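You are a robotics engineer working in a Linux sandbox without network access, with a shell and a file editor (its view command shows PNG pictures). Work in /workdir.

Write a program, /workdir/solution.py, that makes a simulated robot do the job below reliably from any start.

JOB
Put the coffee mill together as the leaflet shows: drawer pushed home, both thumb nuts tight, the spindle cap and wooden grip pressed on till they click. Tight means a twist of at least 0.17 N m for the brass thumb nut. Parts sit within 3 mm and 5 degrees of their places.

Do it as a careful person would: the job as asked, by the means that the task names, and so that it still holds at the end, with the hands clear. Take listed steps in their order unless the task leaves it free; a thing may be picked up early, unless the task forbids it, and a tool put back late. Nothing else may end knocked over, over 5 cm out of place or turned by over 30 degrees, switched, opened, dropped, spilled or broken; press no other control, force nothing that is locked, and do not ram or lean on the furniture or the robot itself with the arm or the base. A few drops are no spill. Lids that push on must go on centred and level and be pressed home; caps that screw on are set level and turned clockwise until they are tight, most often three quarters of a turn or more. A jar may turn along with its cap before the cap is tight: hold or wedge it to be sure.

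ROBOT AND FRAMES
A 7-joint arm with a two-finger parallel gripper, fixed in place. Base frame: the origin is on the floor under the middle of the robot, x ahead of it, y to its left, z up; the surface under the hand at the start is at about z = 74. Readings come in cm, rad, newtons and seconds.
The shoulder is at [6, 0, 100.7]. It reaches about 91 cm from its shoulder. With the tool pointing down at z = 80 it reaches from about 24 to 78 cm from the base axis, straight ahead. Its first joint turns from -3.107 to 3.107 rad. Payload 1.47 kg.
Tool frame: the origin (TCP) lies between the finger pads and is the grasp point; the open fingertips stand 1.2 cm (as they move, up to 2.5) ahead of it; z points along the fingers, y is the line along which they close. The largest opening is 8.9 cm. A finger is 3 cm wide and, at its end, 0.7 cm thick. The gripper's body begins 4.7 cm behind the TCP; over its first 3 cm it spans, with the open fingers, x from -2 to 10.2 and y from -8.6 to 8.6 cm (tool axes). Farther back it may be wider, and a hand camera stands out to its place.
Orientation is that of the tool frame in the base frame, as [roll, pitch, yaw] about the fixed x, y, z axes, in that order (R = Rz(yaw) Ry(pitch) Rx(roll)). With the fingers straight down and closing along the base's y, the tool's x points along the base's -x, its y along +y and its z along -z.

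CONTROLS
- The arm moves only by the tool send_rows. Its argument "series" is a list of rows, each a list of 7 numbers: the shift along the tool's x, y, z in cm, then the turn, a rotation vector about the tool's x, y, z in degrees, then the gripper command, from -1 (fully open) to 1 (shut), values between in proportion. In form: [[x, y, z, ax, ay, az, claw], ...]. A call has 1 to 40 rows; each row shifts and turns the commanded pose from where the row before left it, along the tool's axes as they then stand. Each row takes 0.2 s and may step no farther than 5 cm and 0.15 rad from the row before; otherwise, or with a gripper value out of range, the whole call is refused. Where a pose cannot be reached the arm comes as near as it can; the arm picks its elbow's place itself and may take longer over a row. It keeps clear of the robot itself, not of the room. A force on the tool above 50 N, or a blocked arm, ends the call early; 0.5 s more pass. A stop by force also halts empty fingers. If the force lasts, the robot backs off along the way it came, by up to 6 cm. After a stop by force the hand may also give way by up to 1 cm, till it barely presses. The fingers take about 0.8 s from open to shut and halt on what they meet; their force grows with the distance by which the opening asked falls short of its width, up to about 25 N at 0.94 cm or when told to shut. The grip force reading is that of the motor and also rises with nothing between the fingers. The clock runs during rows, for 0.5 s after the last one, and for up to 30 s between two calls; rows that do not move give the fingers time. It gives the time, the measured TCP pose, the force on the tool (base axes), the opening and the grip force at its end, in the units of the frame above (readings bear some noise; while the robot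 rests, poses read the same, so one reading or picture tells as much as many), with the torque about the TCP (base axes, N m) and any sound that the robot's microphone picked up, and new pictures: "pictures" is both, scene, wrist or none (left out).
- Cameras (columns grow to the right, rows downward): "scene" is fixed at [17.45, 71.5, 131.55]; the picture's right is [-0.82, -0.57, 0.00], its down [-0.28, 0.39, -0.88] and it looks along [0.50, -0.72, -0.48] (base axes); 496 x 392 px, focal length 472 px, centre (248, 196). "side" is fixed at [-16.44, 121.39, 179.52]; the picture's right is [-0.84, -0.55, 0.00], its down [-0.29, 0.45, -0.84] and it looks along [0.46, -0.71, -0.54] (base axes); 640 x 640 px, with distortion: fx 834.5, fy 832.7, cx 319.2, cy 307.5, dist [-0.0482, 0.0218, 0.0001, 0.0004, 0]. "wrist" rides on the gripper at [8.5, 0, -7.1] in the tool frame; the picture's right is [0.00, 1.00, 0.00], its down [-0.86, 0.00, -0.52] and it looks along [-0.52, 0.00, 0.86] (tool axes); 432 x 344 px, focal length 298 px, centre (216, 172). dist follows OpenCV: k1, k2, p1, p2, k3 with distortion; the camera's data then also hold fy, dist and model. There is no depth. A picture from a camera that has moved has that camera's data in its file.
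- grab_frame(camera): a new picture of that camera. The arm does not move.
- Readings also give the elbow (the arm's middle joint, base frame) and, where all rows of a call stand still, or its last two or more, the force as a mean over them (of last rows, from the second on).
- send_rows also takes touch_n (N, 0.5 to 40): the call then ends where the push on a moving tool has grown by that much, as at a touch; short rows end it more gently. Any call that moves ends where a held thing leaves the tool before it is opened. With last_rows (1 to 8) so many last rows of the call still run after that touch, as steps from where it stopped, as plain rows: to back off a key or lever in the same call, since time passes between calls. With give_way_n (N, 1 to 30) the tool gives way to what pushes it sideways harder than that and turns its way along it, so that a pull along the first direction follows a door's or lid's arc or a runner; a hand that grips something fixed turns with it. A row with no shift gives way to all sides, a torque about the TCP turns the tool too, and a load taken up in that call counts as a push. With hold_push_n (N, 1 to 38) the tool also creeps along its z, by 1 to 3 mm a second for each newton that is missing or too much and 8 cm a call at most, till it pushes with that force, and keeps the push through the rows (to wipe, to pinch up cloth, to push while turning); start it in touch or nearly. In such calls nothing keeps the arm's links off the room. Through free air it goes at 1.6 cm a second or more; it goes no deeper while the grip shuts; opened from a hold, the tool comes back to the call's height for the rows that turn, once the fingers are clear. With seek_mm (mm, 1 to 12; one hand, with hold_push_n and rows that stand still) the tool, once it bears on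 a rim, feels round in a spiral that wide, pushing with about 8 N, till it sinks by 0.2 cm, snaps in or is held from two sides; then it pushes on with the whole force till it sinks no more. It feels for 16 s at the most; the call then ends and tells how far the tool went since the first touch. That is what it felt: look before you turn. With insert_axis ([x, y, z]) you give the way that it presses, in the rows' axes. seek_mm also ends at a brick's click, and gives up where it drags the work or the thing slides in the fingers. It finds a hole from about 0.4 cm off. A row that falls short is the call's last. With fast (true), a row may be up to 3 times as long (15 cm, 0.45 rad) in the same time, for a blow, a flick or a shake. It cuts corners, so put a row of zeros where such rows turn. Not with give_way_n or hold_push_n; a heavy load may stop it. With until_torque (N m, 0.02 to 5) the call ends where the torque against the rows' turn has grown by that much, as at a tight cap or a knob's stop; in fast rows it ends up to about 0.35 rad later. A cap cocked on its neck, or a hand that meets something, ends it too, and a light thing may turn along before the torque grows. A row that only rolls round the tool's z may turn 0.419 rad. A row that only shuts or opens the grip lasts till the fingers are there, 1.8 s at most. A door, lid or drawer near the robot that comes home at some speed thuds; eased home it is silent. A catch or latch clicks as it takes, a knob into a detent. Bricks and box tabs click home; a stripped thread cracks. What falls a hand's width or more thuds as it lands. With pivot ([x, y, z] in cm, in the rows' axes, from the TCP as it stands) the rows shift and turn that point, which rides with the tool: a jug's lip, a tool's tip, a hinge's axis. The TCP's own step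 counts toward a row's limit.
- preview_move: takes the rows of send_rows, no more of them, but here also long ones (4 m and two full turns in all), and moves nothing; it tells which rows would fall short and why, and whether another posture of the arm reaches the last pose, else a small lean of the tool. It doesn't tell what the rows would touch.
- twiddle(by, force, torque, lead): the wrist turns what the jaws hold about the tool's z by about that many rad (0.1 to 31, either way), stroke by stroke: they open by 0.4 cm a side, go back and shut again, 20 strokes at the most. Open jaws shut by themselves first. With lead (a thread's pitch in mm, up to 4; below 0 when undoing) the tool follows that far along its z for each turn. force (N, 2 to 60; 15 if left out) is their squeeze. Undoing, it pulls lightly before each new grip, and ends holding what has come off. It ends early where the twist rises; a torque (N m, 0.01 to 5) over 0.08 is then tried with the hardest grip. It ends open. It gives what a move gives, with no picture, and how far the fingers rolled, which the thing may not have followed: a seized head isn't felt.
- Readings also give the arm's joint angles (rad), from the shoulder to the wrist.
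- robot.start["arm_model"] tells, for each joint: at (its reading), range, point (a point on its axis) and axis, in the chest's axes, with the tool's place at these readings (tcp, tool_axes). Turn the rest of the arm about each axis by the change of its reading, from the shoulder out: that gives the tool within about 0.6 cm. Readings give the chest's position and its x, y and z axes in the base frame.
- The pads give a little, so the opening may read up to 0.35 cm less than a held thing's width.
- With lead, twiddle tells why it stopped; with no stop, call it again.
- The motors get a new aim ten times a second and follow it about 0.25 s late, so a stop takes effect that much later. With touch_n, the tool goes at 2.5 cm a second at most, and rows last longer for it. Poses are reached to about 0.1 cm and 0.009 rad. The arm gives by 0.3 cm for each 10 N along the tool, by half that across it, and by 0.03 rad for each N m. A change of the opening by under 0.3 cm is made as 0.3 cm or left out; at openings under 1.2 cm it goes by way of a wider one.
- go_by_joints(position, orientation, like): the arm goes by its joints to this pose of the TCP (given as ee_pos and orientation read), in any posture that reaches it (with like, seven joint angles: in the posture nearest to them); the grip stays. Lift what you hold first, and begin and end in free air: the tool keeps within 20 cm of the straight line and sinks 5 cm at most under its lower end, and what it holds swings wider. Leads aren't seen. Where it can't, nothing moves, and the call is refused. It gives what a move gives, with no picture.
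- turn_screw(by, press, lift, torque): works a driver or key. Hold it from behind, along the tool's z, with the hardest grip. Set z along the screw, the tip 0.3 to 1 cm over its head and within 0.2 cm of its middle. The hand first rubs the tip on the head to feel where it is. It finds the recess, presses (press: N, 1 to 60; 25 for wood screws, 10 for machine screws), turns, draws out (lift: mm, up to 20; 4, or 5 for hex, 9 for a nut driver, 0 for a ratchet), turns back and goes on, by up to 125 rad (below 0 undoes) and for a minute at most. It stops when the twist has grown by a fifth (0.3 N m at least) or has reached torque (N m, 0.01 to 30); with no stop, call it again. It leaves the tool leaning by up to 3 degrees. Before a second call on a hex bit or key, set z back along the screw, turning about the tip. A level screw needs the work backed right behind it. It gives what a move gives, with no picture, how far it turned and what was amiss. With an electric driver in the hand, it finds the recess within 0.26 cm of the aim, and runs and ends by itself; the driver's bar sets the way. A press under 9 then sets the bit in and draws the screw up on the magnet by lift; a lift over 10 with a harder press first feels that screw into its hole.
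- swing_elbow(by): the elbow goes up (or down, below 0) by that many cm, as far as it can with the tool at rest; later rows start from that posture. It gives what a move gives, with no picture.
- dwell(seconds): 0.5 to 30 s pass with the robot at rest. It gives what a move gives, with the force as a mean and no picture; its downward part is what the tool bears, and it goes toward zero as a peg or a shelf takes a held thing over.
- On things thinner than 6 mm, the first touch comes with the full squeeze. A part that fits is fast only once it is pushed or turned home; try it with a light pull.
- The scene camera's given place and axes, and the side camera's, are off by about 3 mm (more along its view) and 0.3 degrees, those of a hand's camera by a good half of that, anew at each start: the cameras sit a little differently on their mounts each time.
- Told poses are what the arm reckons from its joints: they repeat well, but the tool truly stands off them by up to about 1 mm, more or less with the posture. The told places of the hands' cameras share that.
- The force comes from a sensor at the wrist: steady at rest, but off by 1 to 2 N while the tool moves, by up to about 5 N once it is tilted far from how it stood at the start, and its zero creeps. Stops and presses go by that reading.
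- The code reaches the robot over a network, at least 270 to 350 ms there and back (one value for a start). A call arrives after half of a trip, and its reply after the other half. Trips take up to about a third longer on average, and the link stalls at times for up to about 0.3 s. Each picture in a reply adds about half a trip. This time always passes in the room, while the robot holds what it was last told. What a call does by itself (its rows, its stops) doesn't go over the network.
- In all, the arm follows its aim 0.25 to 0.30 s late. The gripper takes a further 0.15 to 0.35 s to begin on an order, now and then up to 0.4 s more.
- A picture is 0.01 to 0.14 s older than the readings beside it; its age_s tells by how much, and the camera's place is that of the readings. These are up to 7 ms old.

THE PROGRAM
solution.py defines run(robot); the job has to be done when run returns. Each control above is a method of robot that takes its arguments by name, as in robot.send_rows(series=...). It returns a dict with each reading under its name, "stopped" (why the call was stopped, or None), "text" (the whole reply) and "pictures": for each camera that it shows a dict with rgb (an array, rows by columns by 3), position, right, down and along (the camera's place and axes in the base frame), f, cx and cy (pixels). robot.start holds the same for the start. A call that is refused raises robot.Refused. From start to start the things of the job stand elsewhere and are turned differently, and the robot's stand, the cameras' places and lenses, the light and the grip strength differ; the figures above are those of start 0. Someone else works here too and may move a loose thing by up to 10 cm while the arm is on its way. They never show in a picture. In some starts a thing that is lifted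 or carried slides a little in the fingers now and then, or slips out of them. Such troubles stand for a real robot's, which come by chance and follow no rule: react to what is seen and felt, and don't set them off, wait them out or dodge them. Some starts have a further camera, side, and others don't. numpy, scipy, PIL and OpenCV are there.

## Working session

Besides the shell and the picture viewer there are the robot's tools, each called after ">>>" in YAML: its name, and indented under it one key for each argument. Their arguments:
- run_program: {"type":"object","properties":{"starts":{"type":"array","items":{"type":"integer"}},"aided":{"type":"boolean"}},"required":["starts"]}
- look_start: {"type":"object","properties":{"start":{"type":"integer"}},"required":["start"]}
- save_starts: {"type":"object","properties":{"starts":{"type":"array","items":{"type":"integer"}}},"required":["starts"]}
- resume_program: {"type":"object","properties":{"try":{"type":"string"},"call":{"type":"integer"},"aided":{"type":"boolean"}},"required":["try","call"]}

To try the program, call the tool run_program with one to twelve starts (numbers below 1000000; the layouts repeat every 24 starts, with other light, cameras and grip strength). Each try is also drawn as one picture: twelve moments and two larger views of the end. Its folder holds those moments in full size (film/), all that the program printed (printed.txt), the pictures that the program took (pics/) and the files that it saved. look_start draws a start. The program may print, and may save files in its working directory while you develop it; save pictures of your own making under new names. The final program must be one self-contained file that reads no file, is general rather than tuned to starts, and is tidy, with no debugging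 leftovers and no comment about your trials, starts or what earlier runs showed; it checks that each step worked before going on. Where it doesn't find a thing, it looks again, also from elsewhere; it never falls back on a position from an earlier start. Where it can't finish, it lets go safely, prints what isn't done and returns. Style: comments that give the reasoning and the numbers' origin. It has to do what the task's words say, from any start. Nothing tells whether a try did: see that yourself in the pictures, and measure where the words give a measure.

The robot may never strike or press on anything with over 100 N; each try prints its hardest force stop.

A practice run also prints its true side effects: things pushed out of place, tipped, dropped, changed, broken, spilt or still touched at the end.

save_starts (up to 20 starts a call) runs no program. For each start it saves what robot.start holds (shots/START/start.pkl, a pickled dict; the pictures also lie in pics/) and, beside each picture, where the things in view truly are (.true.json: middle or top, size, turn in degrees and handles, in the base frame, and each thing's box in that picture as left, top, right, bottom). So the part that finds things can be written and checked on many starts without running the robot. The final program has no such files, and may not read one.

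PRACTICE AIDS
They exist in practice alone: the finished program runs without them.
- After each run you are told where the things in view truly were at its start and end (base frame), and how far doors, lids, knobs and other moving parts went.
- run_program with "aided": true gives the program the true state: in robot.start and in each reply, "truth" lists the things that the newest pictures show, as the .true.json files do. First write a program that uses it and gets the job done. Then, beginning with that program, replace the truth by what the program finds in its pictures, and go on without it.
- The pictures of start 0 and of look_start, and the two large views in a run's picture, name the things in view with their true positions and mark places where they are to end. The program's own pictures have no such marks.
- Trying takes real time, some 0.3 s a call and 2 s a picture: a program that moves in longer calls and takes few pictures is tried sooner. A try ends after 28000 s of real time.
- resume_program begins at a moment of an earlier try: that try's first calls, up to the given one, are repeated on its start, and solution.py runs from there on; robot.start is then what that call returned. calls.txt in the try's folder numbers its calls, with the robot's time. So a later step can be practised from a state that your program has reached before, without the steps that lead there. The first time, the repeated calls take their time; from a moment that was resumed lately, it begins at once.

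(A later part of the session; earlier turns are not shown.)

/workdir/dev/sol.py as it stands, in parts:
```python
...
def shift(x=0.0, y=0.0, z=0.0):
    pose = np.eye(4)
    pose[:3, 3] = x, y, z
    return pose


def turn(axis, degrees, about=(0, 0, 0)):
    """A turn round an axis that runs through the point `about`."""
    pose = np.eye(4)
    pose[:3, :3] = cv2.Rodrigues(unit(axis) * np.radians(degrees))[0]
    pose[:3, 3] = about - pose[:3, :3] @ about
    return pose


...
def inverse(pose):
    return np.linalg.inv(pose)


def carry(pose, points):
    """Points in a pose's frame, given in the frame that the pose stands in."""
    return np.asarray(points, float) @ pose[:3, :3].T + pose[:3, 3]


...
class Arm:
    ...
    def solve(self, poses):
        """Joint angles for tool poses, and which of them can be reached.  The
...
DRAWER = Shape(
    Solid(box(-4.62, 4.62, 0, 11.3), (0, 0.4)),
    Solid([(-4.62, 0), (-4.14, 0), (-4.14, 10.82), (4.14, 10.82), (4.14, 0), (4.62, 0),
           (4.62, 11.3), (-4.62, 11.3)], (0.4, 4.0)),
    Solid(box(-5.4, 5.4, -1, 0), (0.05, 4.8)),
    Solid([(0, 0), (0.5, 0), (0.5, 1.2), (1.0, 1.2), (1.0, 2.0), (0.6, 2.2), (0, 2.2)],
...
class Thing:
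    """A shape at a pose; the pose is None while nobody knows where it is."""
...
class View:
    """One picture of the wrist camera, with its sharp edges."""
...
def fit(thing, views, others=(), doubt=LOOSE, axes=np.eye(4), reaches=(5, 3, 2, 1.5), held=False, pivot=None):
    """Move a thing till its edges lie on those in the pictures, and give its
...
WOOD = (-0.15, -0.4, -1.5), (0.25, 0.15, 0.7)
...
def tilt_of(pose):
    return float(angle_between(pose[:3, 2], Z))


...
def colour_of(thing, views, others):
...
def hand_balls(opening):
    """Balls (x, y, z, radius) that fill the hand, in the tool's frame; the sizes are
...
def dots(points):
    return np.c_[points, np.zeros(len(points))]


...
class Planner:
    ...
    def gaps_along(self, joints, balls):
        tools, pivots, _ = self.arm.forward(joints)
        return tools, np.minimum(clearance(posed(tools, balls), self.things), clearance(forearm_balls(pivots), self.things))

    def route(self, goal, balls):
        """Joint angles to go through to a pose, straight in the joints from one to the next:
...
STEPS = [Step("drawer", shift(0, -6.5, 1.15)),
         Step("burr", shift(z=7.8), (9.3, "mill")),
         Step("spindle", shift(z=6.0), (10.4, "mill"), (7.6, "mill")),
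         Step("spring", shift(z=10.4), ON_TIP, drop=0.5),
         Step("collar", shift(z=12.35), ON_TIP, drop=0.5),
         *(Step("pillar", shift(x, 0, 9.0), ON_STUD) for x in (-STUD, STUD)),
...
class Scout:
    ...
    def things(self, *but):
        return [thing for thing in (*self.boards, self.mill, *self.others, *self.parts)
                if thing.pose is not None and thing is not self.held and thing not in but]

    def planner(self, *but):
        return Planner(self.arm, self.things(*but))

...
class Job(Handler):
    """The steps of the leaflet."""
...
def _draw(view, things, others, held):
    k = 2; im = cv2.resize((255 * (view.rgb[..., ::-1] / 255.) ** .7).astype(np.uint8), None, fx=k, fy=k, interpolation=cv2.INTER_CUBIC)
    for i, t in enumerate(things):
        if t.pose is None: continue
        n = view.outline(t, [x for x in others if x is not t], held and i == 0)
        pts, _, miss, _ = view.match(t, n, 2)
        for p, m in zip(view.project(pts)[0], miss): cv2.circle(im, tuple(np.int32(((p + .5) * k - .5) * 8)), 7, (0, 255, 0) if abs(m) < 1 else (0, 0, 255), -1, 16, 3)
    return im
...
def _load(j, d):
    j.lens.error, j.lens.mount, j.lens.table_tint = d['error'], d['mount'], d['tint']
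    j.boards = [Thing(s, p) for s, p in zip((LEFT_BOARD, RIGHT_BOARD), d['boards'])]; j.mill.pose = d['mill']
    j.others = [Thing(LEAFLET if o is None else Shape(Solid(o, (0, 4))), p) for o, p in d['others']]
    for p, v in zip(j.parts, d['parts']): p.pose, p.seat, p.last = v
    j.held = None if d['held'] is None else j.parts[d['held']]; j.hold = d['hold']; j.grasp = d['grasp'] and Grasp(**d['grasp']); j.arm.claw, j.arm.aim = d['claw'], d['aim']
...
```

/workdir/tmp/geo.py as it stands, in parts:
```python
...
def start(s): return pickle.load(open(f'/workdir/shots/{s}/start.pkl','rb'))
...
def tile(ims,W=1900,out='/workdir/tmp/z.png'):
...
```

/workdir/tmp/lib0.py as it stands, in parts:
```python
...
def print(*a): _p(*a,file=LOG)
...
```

```bash
cd /workdir/runs; grep -v " route " 031_start124/log.txt | head -110 | cut -c1-200
```

```text
  86.6 #56 lens [-0.11 -0.03 -0.02] [ 0.05  0.02 -0.14] missing []
  86.6 #56 mill way [[59.0, -15.2, 173.2], [59.0, -15.2, 173.2], [56.0, -16.0, 173.2], [56.0, -16.0, 270.0], [56.0, -16.0, 270.0]] 0.3 []
  91.5 #59 mill 0.7 moved [0.01 0.03] 0.0
  96.1 #60    glide 16 miss [ 0.01 -0.03 -0.11] [-0.02  0.    0.09] after jump [-0.01  0.03  0.02]
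  98.1 #61 clamp 4.92
  99.7 #62    glide 4 miss [ 0.47  0.27 -0.14] [0.03 0.57 0.63]
  99.7 #63 mill 0.65 moved [ 0.15 -0.16] 1.9
  99.7 #63 drag [0.48 0.09] -1 lag -0.0 4.92 [10.6  3.1  0. ]
 101.7 #64    glide 3 miss [ 0.18  0.22 -0.13] [0.03 0.29 2.11]
 101.7 #65 mill 0.66 moved [0.12 0.05] 358.7
 101.7 #65 drag [-0.08 -0.01] -7 lag -6.0 5.12 [6.2 2.7 0. ]
 104.1 #66    glide 5 miss [-0.03 -0.01 -0.23] [ 0.21 -0.17  1.85]
 104.1 #67 mill 0.63 moved [-0.05 -0.13] 0.6
 104.1 #67 drag [-0.3  -0.07] -9 lag -16.0 5.55 [-1.1  1.  -0.2]
 106.6 #68    glide 5 miss [-0.01  0.05 -0.27] [ 0.09 -0.17  1.55]
 106.6 #69 mill 0.55 moved [0.03 0.1 ] -0.8
 106.6 #69 drag [-0.24  0.23] -6 lag -22.0 6.12 [-2.5  0.8 -0.3]
 109.0 #70    glide 5 miss [-0.03 -0.04 -0.19] [ 0.04 -0.11  1.72]
 109.0 #71 mill 0.68 moved [-0.11 -0.11] 0.9
 109.0 #71 drag [-0.1  -0.02] -5 lag -27.0 6.48 [-2.7  0.7 -0.4]
 111.1 #72    glide 4 miss [-0.04  0.02 -0.22] [0.09 0.   1.94]
 111.1 #73 mill 0.3 moved [ 0.02 -0.01] -0.0
 113.5 #74    ! send_rows stopped in row 5: the held thing left the tool; the commanded pose is now the measured one [] open 5.28
 116.5 #76    glide 3 miss [ 0.01 -0.03  0.06] [-0.11  0.11  0.  ]
 117.7 #77    glide 2 miss [-0.05 -0.    0.01] [-0.11  0.   -0.  ]
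 124.0 #82 mill 0.75 moved [0.21 0.18] -5.1
 124.0 #82 mill way [[55.8, -15.9, -120.7], [55.8, -15.9, -120.7], [56.0, -16.0, -120.7], [56.0, -16.0, -90.0], [56.0, -16.0, -90.0]] 0.0 []
 129.0 #85 mill 0.61 moved [ 0.01 -0.03] 0.1
 133.3 #86    glide 15 miss [ 0.12 -0.01  0.03] [ 0.15  0.11 -0.23] after jump [-0.02  0.06 -0.01]
 135.3 #87 clamp 4.96
 136.9 #88    glide 4 miss [-0.05 -0.13 -0.02] [-0.44  0.11  1.58]
 136.9 #89 mill 0.64 moved [0.13 0.01] -1.2
 136.9 #89 drag [ 0.03 -0.  ] -9 lag -7.0 5.16 [-1.7 -1.4 -0.3]
 139.3 #90    glide 5 miss [-0.    0.17 -0.17] [-0.2  -0.4   1.18]
 139.3 #91 mill 0.73 moved [ 0.01 -0.11] 1.0
 139.3 #91 drag [-0.35  0.21] -10 lag -18.0 5.68 [-2.   1.7 -0.3]
 141.4 #92    glide 3 miss [-0.15  0.03 -0.12] [-0.2  -0.23  1.35]
 141.4 #93 mill 0.74 moved [0.07 0.01] -0.6
 141.4 #93 drag [-0.16 -0.14] -2 lag -20.0 5.84 [-4.1  0.7 -0.1]
 143.8 #94    glide 5 miss [-0.1   0.07  0.02] [-0.32 -0.23 -1.29]
 147.1 #96    glide 3 miss [ 0.02 -0.    0.06] [-0.32 -0.23 -0.32]
 148.4 #97    glide 2 miss [ 0.02 -0.05 -0.04] [-0.09 -0.11 -0.26]
 154.6 #102 mill 0.7 moved [ 0.03 -0.04] -0.2
 154.6 #102 mill way [[55.8, -16.2, -92.1], [55.8, -16.2, -92.1], [56.0, -16.0, -92.1], [56.0, -16.0, -90.0], [56.0, -16.0, -90.0]] 0.0 []
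 154.6 #102 ===== drawer cpu 17
 160.8 #106 confirm drawer [0.75] (array([ 63.99, -54.29,  77.16]), 1)
 160.8 #106       true mill drawer [64.0, -54.3, 77.2] tilt 0 yaw 115.0 mine-true [-0.01  0.01 -0.04] tilt 0.6
 160.8 #106 plan drawer 7.7 (1.5, 30, 30)
 171.3 #109 take drawer 0.75 0.7 True [ 0.01 -0.01 -0.  ]
 171.3 #109       true mill drawer [64.0, -54.3, 77.2] tilt 0 yaw 115.0 mine-true [-0.01  0.01 -0.04] tilt 0.6
 174.7 #110    glide 10 miss [-0.02  0.03 -0.04] [-0.06  0.05  0.01] after jump [-0.03 -0.02  0.02]
 176.9 #111    glide 7 miss [0.04 0.01 0.01] [-0.01  0.05 -0.09]
 178.6 #112 grip 1.0 0.99 [ 0.02 -0.06 -0.02]
 180.6 #113    glide 6 miss [0.01 0.05 0.01] [0.05 0.05 0.01]
 180.6 #114 gauge drawer 0.68 0.68 [ 0.02 -0.06 -0.  ] [-0.64 -0.07 -0.45] 1.0
 180.6 #114       true mill drawer [64.0, -54.3, 80.2] tilt 0 yaw 115.0 mine-true [-0.   -0.02 -0.04] tilt 1.3
 180.6 #114 TROUBLE there is no clear way for the hand
 180.6 #114 put_down drawer [ 34.   -34.    76.38] 0 0 2.0
 188.4 #119 gauge drawer 0.64 0.64 [-0.01  0.03 -0.03] [-0.21  0.3  -0.02] 1.0
 188.4 #119       true mill drawer [34.0, -34.0, 80.3] tilt 1 yaw 170.0 mine-true [-0.04  0.05  0.02] tilt 0.2
 191.7 #120    glide 9 miss [ 0.03  0.03 -0.04] [-0.3   0.02 -0.17] after jump [ 0.01 -0.01  0.01]
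 198.7 #124    glide 4 miss [0.01 0.   0.  ] [ 0.6  -0.17  0.35]
 200.0 #125    glide 2 miss [-0.   -0.09  0.01] [ 0.66 -0.22  0.25]
 209.4 #130 mill 0.71 moved [-0.03  0.02] 0.0
 214.2 #134 confirm drawer [0.0, 0.49, 0.0] (array([ 33.5 , -36.77,  76.39]), 0)
 214.2 #134       true mill drawer [34.0, -34.1, 76.4] tilt 0 yaw 169.0 mine-true [-0.5  -2.67 -0.01] tilt 0.2
 214.2 #134 plan drawer 1.7 (1.1, 0, 0)
 220.8 #137 take drawer 0.49 0.51 True [0. 0. 0.]
 220.8 #137       true mill drawer [34.0, -34.1, 76.4] tilt 0 yaw 169.0 mine-true [-0.5  -2.67 -0.01] tilt 0.1
 224.2 #138    glide 10 miss [0.02 0.02 0.  ] [0.02 0.02 0.04] after jump [-0.04 -0.02  0.04]
 226.2 #139    glide 6 miss [ 0.02  0.01 -0.04] [0.02 0.02 0.04]
 227.9 #140 grip 0.48 0.99 [0.03 0.   0.01]
 231.0 #142    glide 3 miss [-0.01  0.02  0.  ] [0.02 0.02 0.04]
 232.2 #143    glide 2 miss [ 0.    0.02 -0.01] [0.02 0.02 0.04]
 232.2 #143 TROUBLE the fingers closed to 0.5 cm on the drawer, not to 1.0
 240.4 #149 mill 0.72 moved [ 0.02 -0.01] -0.1
 245.9 #153 confirm drawer [0.44, 0.74, 0.42] (array([ 33.92, -34.36,  76.37]), 0)
 245.9 #153       true mill drawer [34.0, -34.3, 76.4] tilt 0 yaw 169.0 mine-true [-0.08 -0.06 -0.03] tilt 0.2
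 245.9 #153 plan drawer 2.3 (1.1, 0, 0)
 251.7 #156 take drawer 0.74 0.72 True [ 0.   -0.01  0.  ]
 251.7 #156       true mill drawer [34.0, -34.3, 76.4] tilt 0 yaw 169.0 mine-true [-0.08 -0.07 -0.03] tilt 0.2
 255.0 #157    glide 10 miss [-0.02 -0.02 -0.04] [ 0.12  0.11 -0.01] after jump [ 0.   -0.01  0.02]
 257.3 #158    glide 7 miss [-0.08  0.03 -0.01] [ 0.12  0.11 -0.01]
 258.7 #159 grip 1.0 0.99 [ 0.    0.06 -0.02]
 260.8 #160    glide 6 miss [-0.03  0.01  0.05] [ 0.12  0.11 -0.01]
 260.8 #161 gauge drawer 0.72 0.72 [ 0.03 -0.01  0.01] [-0.72  0.31 -0.15] 1.0
 260.8 #161       true mill drawer [33.9, -34.5, 79.4] tilt 0 yaw 169.0 mine-true [0.03 0.07 0.04] tilt 0.6
 260.8 #161 TROUBLE there is no clear way for the hand
 260.8 #161 put_down drawer [ 34.   -30.    76.38] 0 0 0.0
 263.3 #163 gauge drawer 0.74 0.74 [-0.01  0.   -0.04] [-0.06 -0.28 -0.07] 1.0
 263.3 #163       true mill drawer [33.9, -30.0, 80.4] tilt 1 yaw 133.0 mine-true [ 0.11 -0.01 -0.06] tilt 0.2
 266.6 #164    glide 9 miss [ 0.01  0.02 -0.06] [-0.   -0.26  0.23] after jump [-0.02 -0.01  0.03]
 273.4 #168    glide 3 miss [-0.02  0.06  0.01] [ 0.52 -0.12 -0.06]
 274.6 #169    glide 2 miss [-0.11  0.07 -0.02] [ 0.52 -0.12 -0.06]
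 283.2 #174 mill 0.71 moved [-0.01 -0.01] 0.1
 290.2 #178 confirm drawer [0.78] (array([ 33.93, -30.02,  76.36]), 0)
 290.2 #178       true mill drawer [33.9, -30.0, 76.4] tilt 0 yaw 133.0 mine-true [ 0.03 -0.02 -0.04] tilt 0.4
 290.2 #178 plan drawer 2.2 (1.1, 0, 0)
 294.0 #181 take drawer 0.78 0.67 True [-0.01  0.    0.  ]
 294.0 #181       true mill drawer [33.9, -30.0, 76.4] tilt 0 yaw 133.0 mine-true [ 0.02 -0.02 -0.03] tilt 0.3
 297.4 #182    glide 10 miss [-0.04 -0.04 -0.02] [-0.03 -0.13  0.27] after jump [-0.05  0.03  0.02]
 299.6 #183    glide 7 miss [-0.01 -0.06 -0.05] [-0.03 -0.13  0.27]
 301.3 #184 grip 1.0 0.99 [0.05 0.04 0.02]
 303.3 #185    glide 6 miss [-0.01 -0.04 -0.01] [ 0.1  -0.13  0.27]
 303.3 #186 gauge drawer 0.74 0.75 [ 0.   -0.02 -0.08] [-0.6   0.11 -0.26] 1.0
 303.3 #186       true mill drawer [33.8, -30.1, 79.4] tilt 0 yaw 132.0 mine-true [ 0.07  0.06 -0.05] tilt 0.7
 303.3 #186 TROUBLE there is no clear way for the hand
 303.3 #186 put_down drawer [ 34.   -26.    76.38] 0 0 0.0
 305.2 #188 gauge drawer 0.76 0.76 [-0.    0.01 -0.02] [-0.02 -0.12  0.04] 1.0
 305.2 #188       true mill drawer [33.9, -26.0, 80.5] tilt 1 yaw 137.0 mine-true [ 0.07  0.04 -0.09] tilt 0.1
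```

```bash
cd /workdir; grep -B3 -A1 "TROUBLE there" runs/031_start124/log.txt | head -12 | cut -c1-200; cat > dev/replay.py <<'E'
import sys,glob,pickle; sys.path.insert(0,'/workdir/dev'); sys.path.insert(0,'/workdir/tmp')
import sol; from sol import *
import geo; from geo import tile
class FakeRobot:
    class Refused(Exception): pass
def rundir(r):
    return sorted(glob.glob(f'/workdir/runs/*{r}'))[-1]
def view(d,n,lens):
    v=pickle.load(open(f'{d}/views/{n:04d}.pkl','rb'))
    w=View(dict(rgb=cv2.imdecode(v['png'],1),position=v['told'][:3,3],right=v['told'][:3,0],down=v['told'][:3,1],along=v['told'][:3,2],f=v['f'],cx=v['centre'][0]+.5,cy=v['centre'][1]+.5),lens,v['opening'])
    w.number=n; w.truth=v['truth']; return w
def load(r,n):
    "job as it stood at show/n (or 'step05'), its views, the shown poses"
    d=rundir(r); f=f'{d}/{n}.pkl' if isinstance(n,str) else sorted(glob.glob(f'{d}/show/{n:04d}_*.pkl'))[-1]; s=pickle.load(open(f,'rb'))
    R=FakeRobot(); R.start=dict(geo.start(0)); R.start.update(s['model']); j=Job(R); sol._load(j,s); j.arm.pose=j.arm.aim; j.arm.joints=j.arm.solve(j.arm.pose)[0][0]; j.dir=d
    V=[view(d,k,j.lens) for k in s.get('views',[])]
    if V: j.arm.opening=V[-1].opening
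    j.part=lambda name:[p for p in j.parts if p.name==name]
    return j,V,s.get('things')
def draw(views,things,others=(),held=False,k=2):
    return [cv2.resize(sol._draw(v,things,list(others),held),None,fx=k/2,fy=k/2,interpolation=cv2.INTER_CUBIC) for v in views]
sol._log=sys.stdout; sol.SHOW=lambda *a,**k:None
E
cat > /tmp/d4.py <<'E'
import sys; sys.path.insert(0,'/workdir/dev')
from replay import *
j,V,T=load('031_start124',161); step=STEPS[0]
goal=j.mill.pose @ step.seat @ shift(0, -12.1, 2.5)@ turn(X, -2, DRAWER.bounds[1]) @ inverse(j.hold)
print(goal, j.arm.solve(goal))
balls=np.r_[hand_balls(1.0),dots(carry(j.hold,DRAWER.skin))]; P=j.planner()
print(P.gaps_along([j.arm.joints,j.arm.solve(goal)[0][0]],balls)[1], P.route(goal,balls))
E
python /tmp/d4.py
```

```text
 180.6 #114 gauge drawer 0.68 0.68 [ 0.02 -0.06 -0.  ] [-0.64 -0.07 -0.45] 1.0
 180.6 #114       true mill drawer [64.0, -54.3, 80.2] tilt 0 yaw 115.0 mine-true [-0.   -0.02 -0.04] tilt 1.3
 180.6 #114 route [ 36.7  -17.99  83.44] None
 180.6 #114 TROUBLE there is no clear way for the hand
 180.6 #114 put_down drawer [ 34.   -34.    76.38] 0 0 2.0
--
 260.8 #161 gauge drawer 0.72 0.72 [ 0.03 -0.01  0.01] [-0.72  0.31 -0.15] 1.0
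 260.8 #161       true mill drawer [33.9, -34.5, 79.4] tilt 0 yaw 169.0 mine-true [0.03 0.07 0.04] tilt 0.6
 260.8 #161 route [ 36.83 -15.44  84.29] None
 260.8 #161 TROUBLE there is no clear way for the hand
 260.8 #161 put_down drawer [ 34.   -30.    76.38] 0 0 0.0
--
[[  0.04   1.    -0.05  36.83]
 [  1.    -0.04  -0.   -15.44]
 [ -0.01  -0.05  -1.    84.29]
 [  0.     0.     0.     1.  ]] (array([[-0.45, -0.18,  0.  ,  2.62, -0.04,  0.74, -1.95]]), array([ True]))
[2.99 0.82] None
```

```bash
cd /workdir; cat > /tmp/d4.py <<'E'
import sys; sys.path.insert(0,'/workdir/dev')
from replay import *
j,V,T=load('031_start124',134); p=j.part('drawer')[0]; o=j.things(p)
g=Thing(p.shape,p.pose); print(g.middle,tilt_of(g.pose)); print(fit(g,V,o,(1, 1, 0.5, 15, 15, 15), reaches=(8, 5, 3, 2, 1.5)),g.middle,colour_of(g,V,o),[colour_of(g,[v],o) for v in V],WOOD)
tile(draw(V,[g],o))
E
python /tmp/d4.py
```

```text
[ 34.01 -34.    76.35] 0.484356235551791
0.7661334148679637 [ 33.99 -34.15  76.38] [ 0.21 -0.4  -0.85] [array([ 0.14, -0.26, -0.51]), array([ 0.23, -0.5 , -0.92])] ((-0.15, -0.4, -1.5), (0.25, 0.15, 0.7))
```

View /workdir/tmp/z.png

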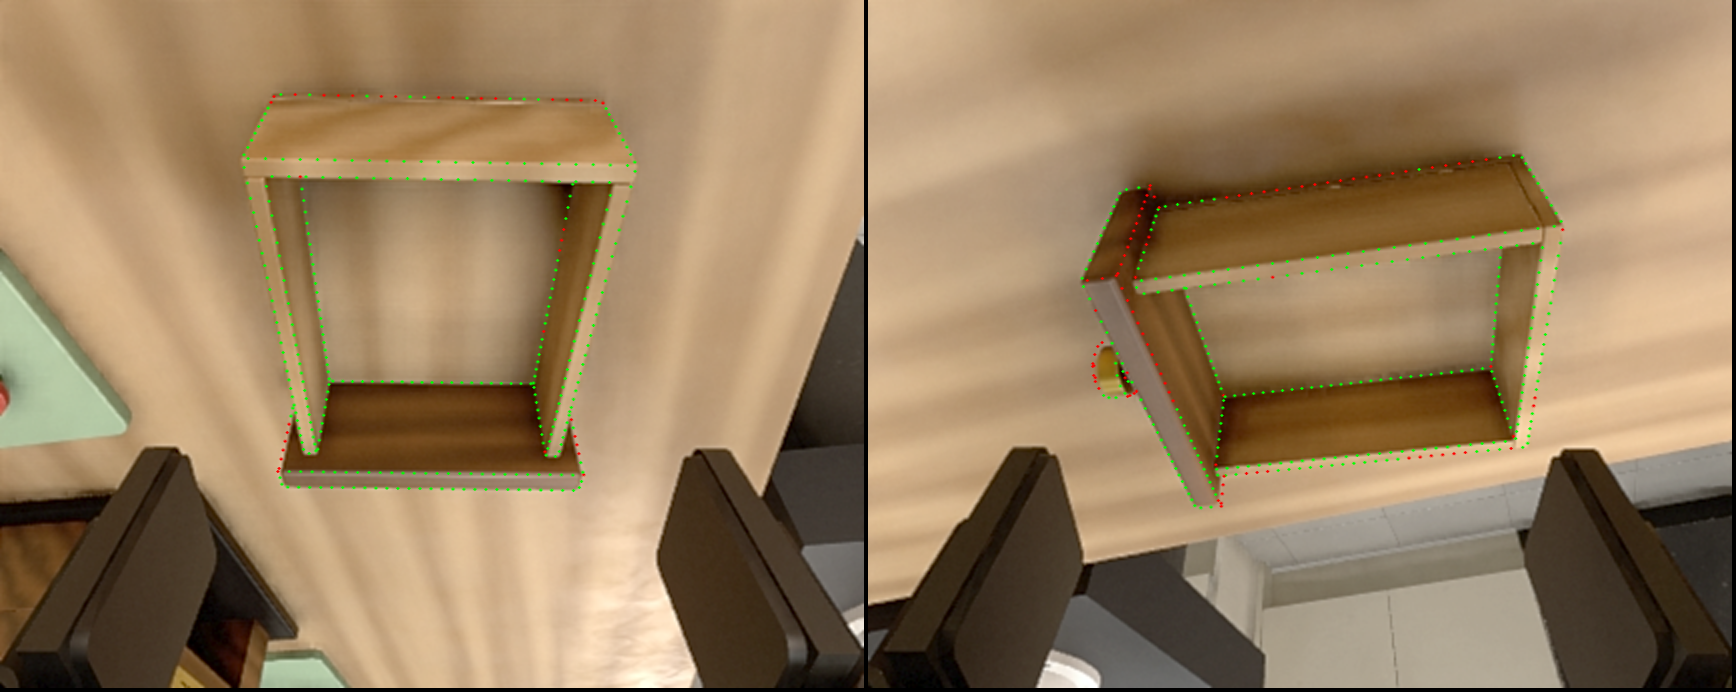

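```bash
cd /workdir; wc -l src/*.py dev/*.py; cat dev/build.sh
```

```text
    90 src/a_base.py
   141 src/b_arm.py
   245 src/c_shapes.py
   296 src/d_view.py
   286 src/e_find.py
   220 src/f_plan.py
    73 src/g_parts.py
   210 src/h_scout.py
   235 src/i_handle.py
   302 src/j_job.py
    38 dev/collect.py
    42 dev/data.py
    19 dev/dbg_find.py
    22 dev/replay.py
  2177 dev/sol.py
    19 dev/t_find.py
    32 dev/t_plan.py
    22 dev/tomo.py
    44 dev/tomo2.py
    79 dev/wrap.py
  4592 total
#!/bin/bash
# build.sh [dev|final] -> solution.py ; always also dev/sol.py (with the dev wrapper)
cd /workdir; cat src/[a-z]_*.py dev/wrap.py > dev/sol.py
if [ "$1" = dev ]; then cp dev/sol.py solution.py; elif [ "$1" = final ]; then cat src/[a-z]_*.py | grep -v '#D$' > solution.py; fi
python -m py_compile dev/sol.py solution.py; python -m pyflakes dev/sol.py 2>/dev/null
```

```bash
cd /workdir; cat src/a_base.py src/b_arm.py
```

```text
"""Put the coffee mill together as its leaflet shows.

Every thing of the job has a small solid model.  The wrist camera's sharp edges
are fitted to these models, which tells where a part lies, how it sits in the
fingers and whether it has gone home; the same models keep the hand clear of
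the other things.  Lengths are in cm, angles in degrees, joint angles in rad,
and a pose is a 4 x 4 matrix in the robot's base frame.
"""
import itertools
from collections import namedtuple
from functools import cached_property, lru_cache

import cv2
import numpy as np
from scipy import ndimage
from scipy.spatial import cKDTree
from scipy.spatial.transform import Rotation

cv2.setNumThreads(1)

TABLE = 74.0                    # the table's top, from the task
X, Y, Z = np.eye(3)


# ---------------------------------------------------------------- poses

def shift(x=0.0, y=0.0, z=0.0):
    pose = np.eye(4)
    pose[:3, 3] = x, y, z
    return pose


def turn(axis, degrees, about=(0, 0, 0)):
    """A turn round an axis that runs through the point `about`."""
    pose = np.eye(4)
    pose[:3, :3] = cv2.Rodrigues(unit(axis) * np.radians(degrees))[0]
    pose[:3, 3] = about - pose[:3, :3] @ about
    return pose


def nudge(step, about=(0, 0, 0)):
    """Six numbers as a pose: a shift, and a rotation vector (rad) at `about`."""
    pose = np.eye(4)
    pose[:3, :3] = cv2.Rodrigues(np.array(step[3:6], float))[0]
    pose[:3, 3] = step[:3] + about - pose[:3, :3] @ about
    return pose


def inverse(pose):
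    return np.linalg.inv(pose)


def carry(pose, points):
    """Points in a pose's frame, given in the frame that the pose stands in."""
    return np.asarray(points, float) @ pose[:3, :3].T + pose[:3, 3]


def length(vectors):
    return np.linalg.norm(vectors, axis=-1)


def unit(vectors):
    vectors = np.asarray(vectors, float)
    return vectors / np.maximum(length(vectors), 1e-12)[..., None]


def rotation_vector(matrices):
    return Rotation.from_matrix(matrices[..., :3, :3]).as_rotvec()


def angle_between(a, b):
    return np.degrees(np.arccos(np.clip(np.sum(unit(a) * unit(b), -1), -1, 1)))


def heading(vector):
    return float(np.degrees(np.arctan2(vector[1], vector[0])))


def wrap(degrees, period=360.0):
    return (degrees + period / 2) % period - period / 2


def hand_down(yaw=0.0, pitch=0.0):
    """Fingers down, the camera on the side that `yaw` points to; a pitch
    swings the fingertips toward that side."""
    return turn(Z, yaw) @ turn(Y, -pitch) @ np.diag([1.0, -1, -1, 1])


class Trouble(Exception):
    """A step did not go as planned; the message says what was seen or felt."""


# ---------------------------------------------------------------- the arm

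WIDEST = 8.89                   # the fingers' largest opening


def finger_reach(opening):
    """How far the fingertips stand ahead of the TCP.  They swing on links, so
    this changes with the opening; measured by touching the table."""
    return float(np.interp(opening, [0, 1.1, 2.2, 3.6, 5.3, 7.07, WIDEST],
                           [2.47, 2.54, 2.57, 2.45, 2.25, 1.87, 1.25]))


class Arm:
    """The robot's controls in terms of poses, and the arm's kinematics."""

    def __init__(self, robot):
        self.robot = robot
        model = {key: np.array(value, float)
                 for key, value in robot.start["arm_model"].items()}
        chest = shift(*robot.start["chest position"])
        chest[:3, :3] = np.transpose(robot.start["chest axes"])
        self.zero, self.limits = model["at"], model["range"]
        self.pivots = carry(chest, model["point"])
        self.axes = unit(model["axis"] @ chest[:3, :3].T)
        tool = shift(*model["tcp"])
        tool[:3, :3] = Rotation.from_matrix(model["tool_axes"].T).as_matrix()
        self.tool = chest @ tool
        self.shoulder = self.pivots[1]
        self.claw, self.heard = -1.0, ""
        self.read(robot.start)
        self.aim = self.pose

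    def read(self, reply):
        self.pose = shift(*reply["ee_pos"])
        self.pose[:3, :3] = Rotation.from_euler("xyz", reply["orientation"]).as_matrix()
        self.joints = np.array(reply["joint angles"], float)
        self.opening = reply["opening"]
        self.force = np.array(reply["contact_force"], float)
        self.stopped = reply["stopped"] or ""
        self.text = reply["text"]
        self.heard += "".join(line for line in self.text.splitlines() if line.startswith("heard"))

    def call(self, control, **arguments):
        try:
            self.read(getattr(self.robot, control)(**arguments))
        except self.robot.Refused as refusal:
            raise Trouble(f"{control} was refused: {refusal}") from None

    def forward(self, joints):
        """Tool poses, and each joint's pivot and axis, for rows of joint angles."""
        joints = np.atleast_2d(joints)
        link = np.tile(np.eye(4), (len(joints), 1, 1))
        pivots, axes = [], []
        for pivot, axis, angle in zip(self.pivots, self.axes, (joints - self.zero).T):
            pivots.append(link[:, :3, :3] @ pivot + link[:, :3, 3])
            axes.append(link[:, :3, :3] @ axis)
            step = np.tile(np.eye(4), (len(joints), 1, 1))
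            step[:, :3, :3] = Rotation.from_rotvec(np.outer(angle, axis)).as_matrix()
            step[:, :3, 3] = pivot - step[:, :3, :3] @ pivot
            link = link @ step
        return link @ self.tool, np.stack(pivots, 1), np.stack(axes, 1)

    def solve(self, poses):
        """Joint angles for tool poses, and which of them can be reached.  The
        third joint stays at zero, which keeps the elbow up, away from the table."""
        poses = np.reshape(poses, (-1, 4, 4))
        wrist = poses[:, :3, 3] - 22 * poses[:, :3, 2] - self.shoulder
        joints = np.tile([0, 0.2, 0, 1.3, 0, 1.1, 0], (len(poses), 1))
        joints[:, 0] = np.arctan2(wrist[:, 1], wrist[:, 0])
        rest = np.swapaxes(self.forward(joints)[0], 1, 2)[:, :3, :3] @ poses[:, :3, :3]
        joints[:, 6] = np.arctan2(rest[:, 1, 0] - rest[:, 0, 1], rest[:, 0, 0] + rest[:, 1, 1])
        todo = np.arange(len(poses))
        for _ in range(40):     # damped least squares; 30 cm weigh as much as 1 rad
            now, pivots, axes = self.forward(joints[todo])
            miss = np.c_[(poses[todo, :3, 3] - now[:, :3, 3]) / 30, rotation_vector(
                poses[todo, :3, :3] @ np.swapaxes(now[:, :3, :3], 1, 2))]
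            slope = np.concatenate([np.cross(axes, now[:, None, :3, 3] - pivots) / 30, axes], 2)
            slope[:, 2] = 0
            step = (slope @ np.linalg.solve(np.swapaxes(slope, 1, 2) @ slope + 1e-3 * np.eye(6),
                                            miss[..., None]))[..., 0]
            joints[todo] += step / np.maximum(1, np.abs(step).max(1) / 0.4)[:, None]
            todo = todo[length(miss) > 5e-4]
            if not len(todo):
                break
        joints[:, 6] = wrap(joints[:, 6], 2 * np.pi)
        reached = ((joints > self.limits[:, 0] + 0.06) & (joints < self.limits[:, 1] - 0.06)).all(1)
        reached &= (joints[:, 3] > 0.62) & (joints[:, 3] < 2.9)     # the elbow is straight at 0.4
        reached &= np.abs(joints[:, 4]) < 1.9                       # the wrist is not flipped over
        reached[todo] = False
        return joints, reached

    def jump(self, goal):
        """Go through free air, straight in the joints.  A swing of over 0.8 rad is
        split, since the tool has to keep within 20 cm of a straight line."""
        count = int(np.abs(goal - self.joints)[:6].max() / 0.8) + 1
        for joints in np.linspace(self.joints, goal, count + 1)[1:]:
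            pose = self.forward(joints)[0][0]
            self.call("go_by_joints", position=pose[:3, 3].tolist(), like=joints.tolist(),
                      orientation=Rotation.from_matrix(pose[:3, :3]).as_euler("xyz").tolist())
            self.aim = self.pose
            self.asked = pose  #D
            if self.stopped:
                return False
        return True

    def rows(self, start, goal, step, degrees):
        """Rows for a straight move, in even steps no longer than those given."""
        way = goal[:3, 3] - start[:3, 3]
        spin = rotation_vector(start[:3, :3].T @ goal[:3, :3])
        count = int(max(1, np.ceil(length(way) / step), np.ceil(np.degrees(length(spin)) / degrees)))
        frames = start[:3, :3] @ Rotation.from_rotvec(np.outer(range(count), spin / count)).as_matrix()
        return [[*(way / count @ frame), *np.degrees(spin / count), self.claw] for frame in frames]

    def send(self, rows, **options):
        self.call("send_rows", series=np.array(rows, float).tolist(), **options)

    def twiddle(self, **arguments):
        self.call("twiddle", **arguments)
        self.aim = self.pose

    def glide(self, *goals, step=3.0, degrees=7.0, **options):
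        """Move straight through poses, with one step length for all or one for each.  Rows add up
        from the commanded pose, not the measured one, so that is tracked in `aim`.  True if not stopped."""
        start = self.aim
        rows = [row for leg in zip((start,) + goals, goals, np.broadcast_to(step, len(goals)))
                for row in self.rows(*leg, degrees)]
        for first in range(0, len(rows), 40):
            self.send(rows[first:first + 40], **options)
            if self.stopped or "out of reach" in self.text:
                self.aim = self.pose
                return False
        LOG("   glide", len(rows), "miss", self.pose[:3, 3] - goals[-1][:3, 3], np.degrees(rotation_vector(inverse(goals[-1]) @ self.pose)), *(["after jump", start[:3, 3] - self.asked[:3, 3]] if getattr(self, "asked", None) is not None else [])); self.asked = None  #D
        self.aim = self.pose if "hold_push_n" in options else goals[-1]
        return True

    def grip(self, opening):
        """Bring the fingers to an opening; 0 is the full squeeze."""
        self.claw = float(np.clip(1 - 2 * opening / WIDEST, -1, 1))
        self.send([[0, 0, 0, 0, 0, 0, self.claw]])
```

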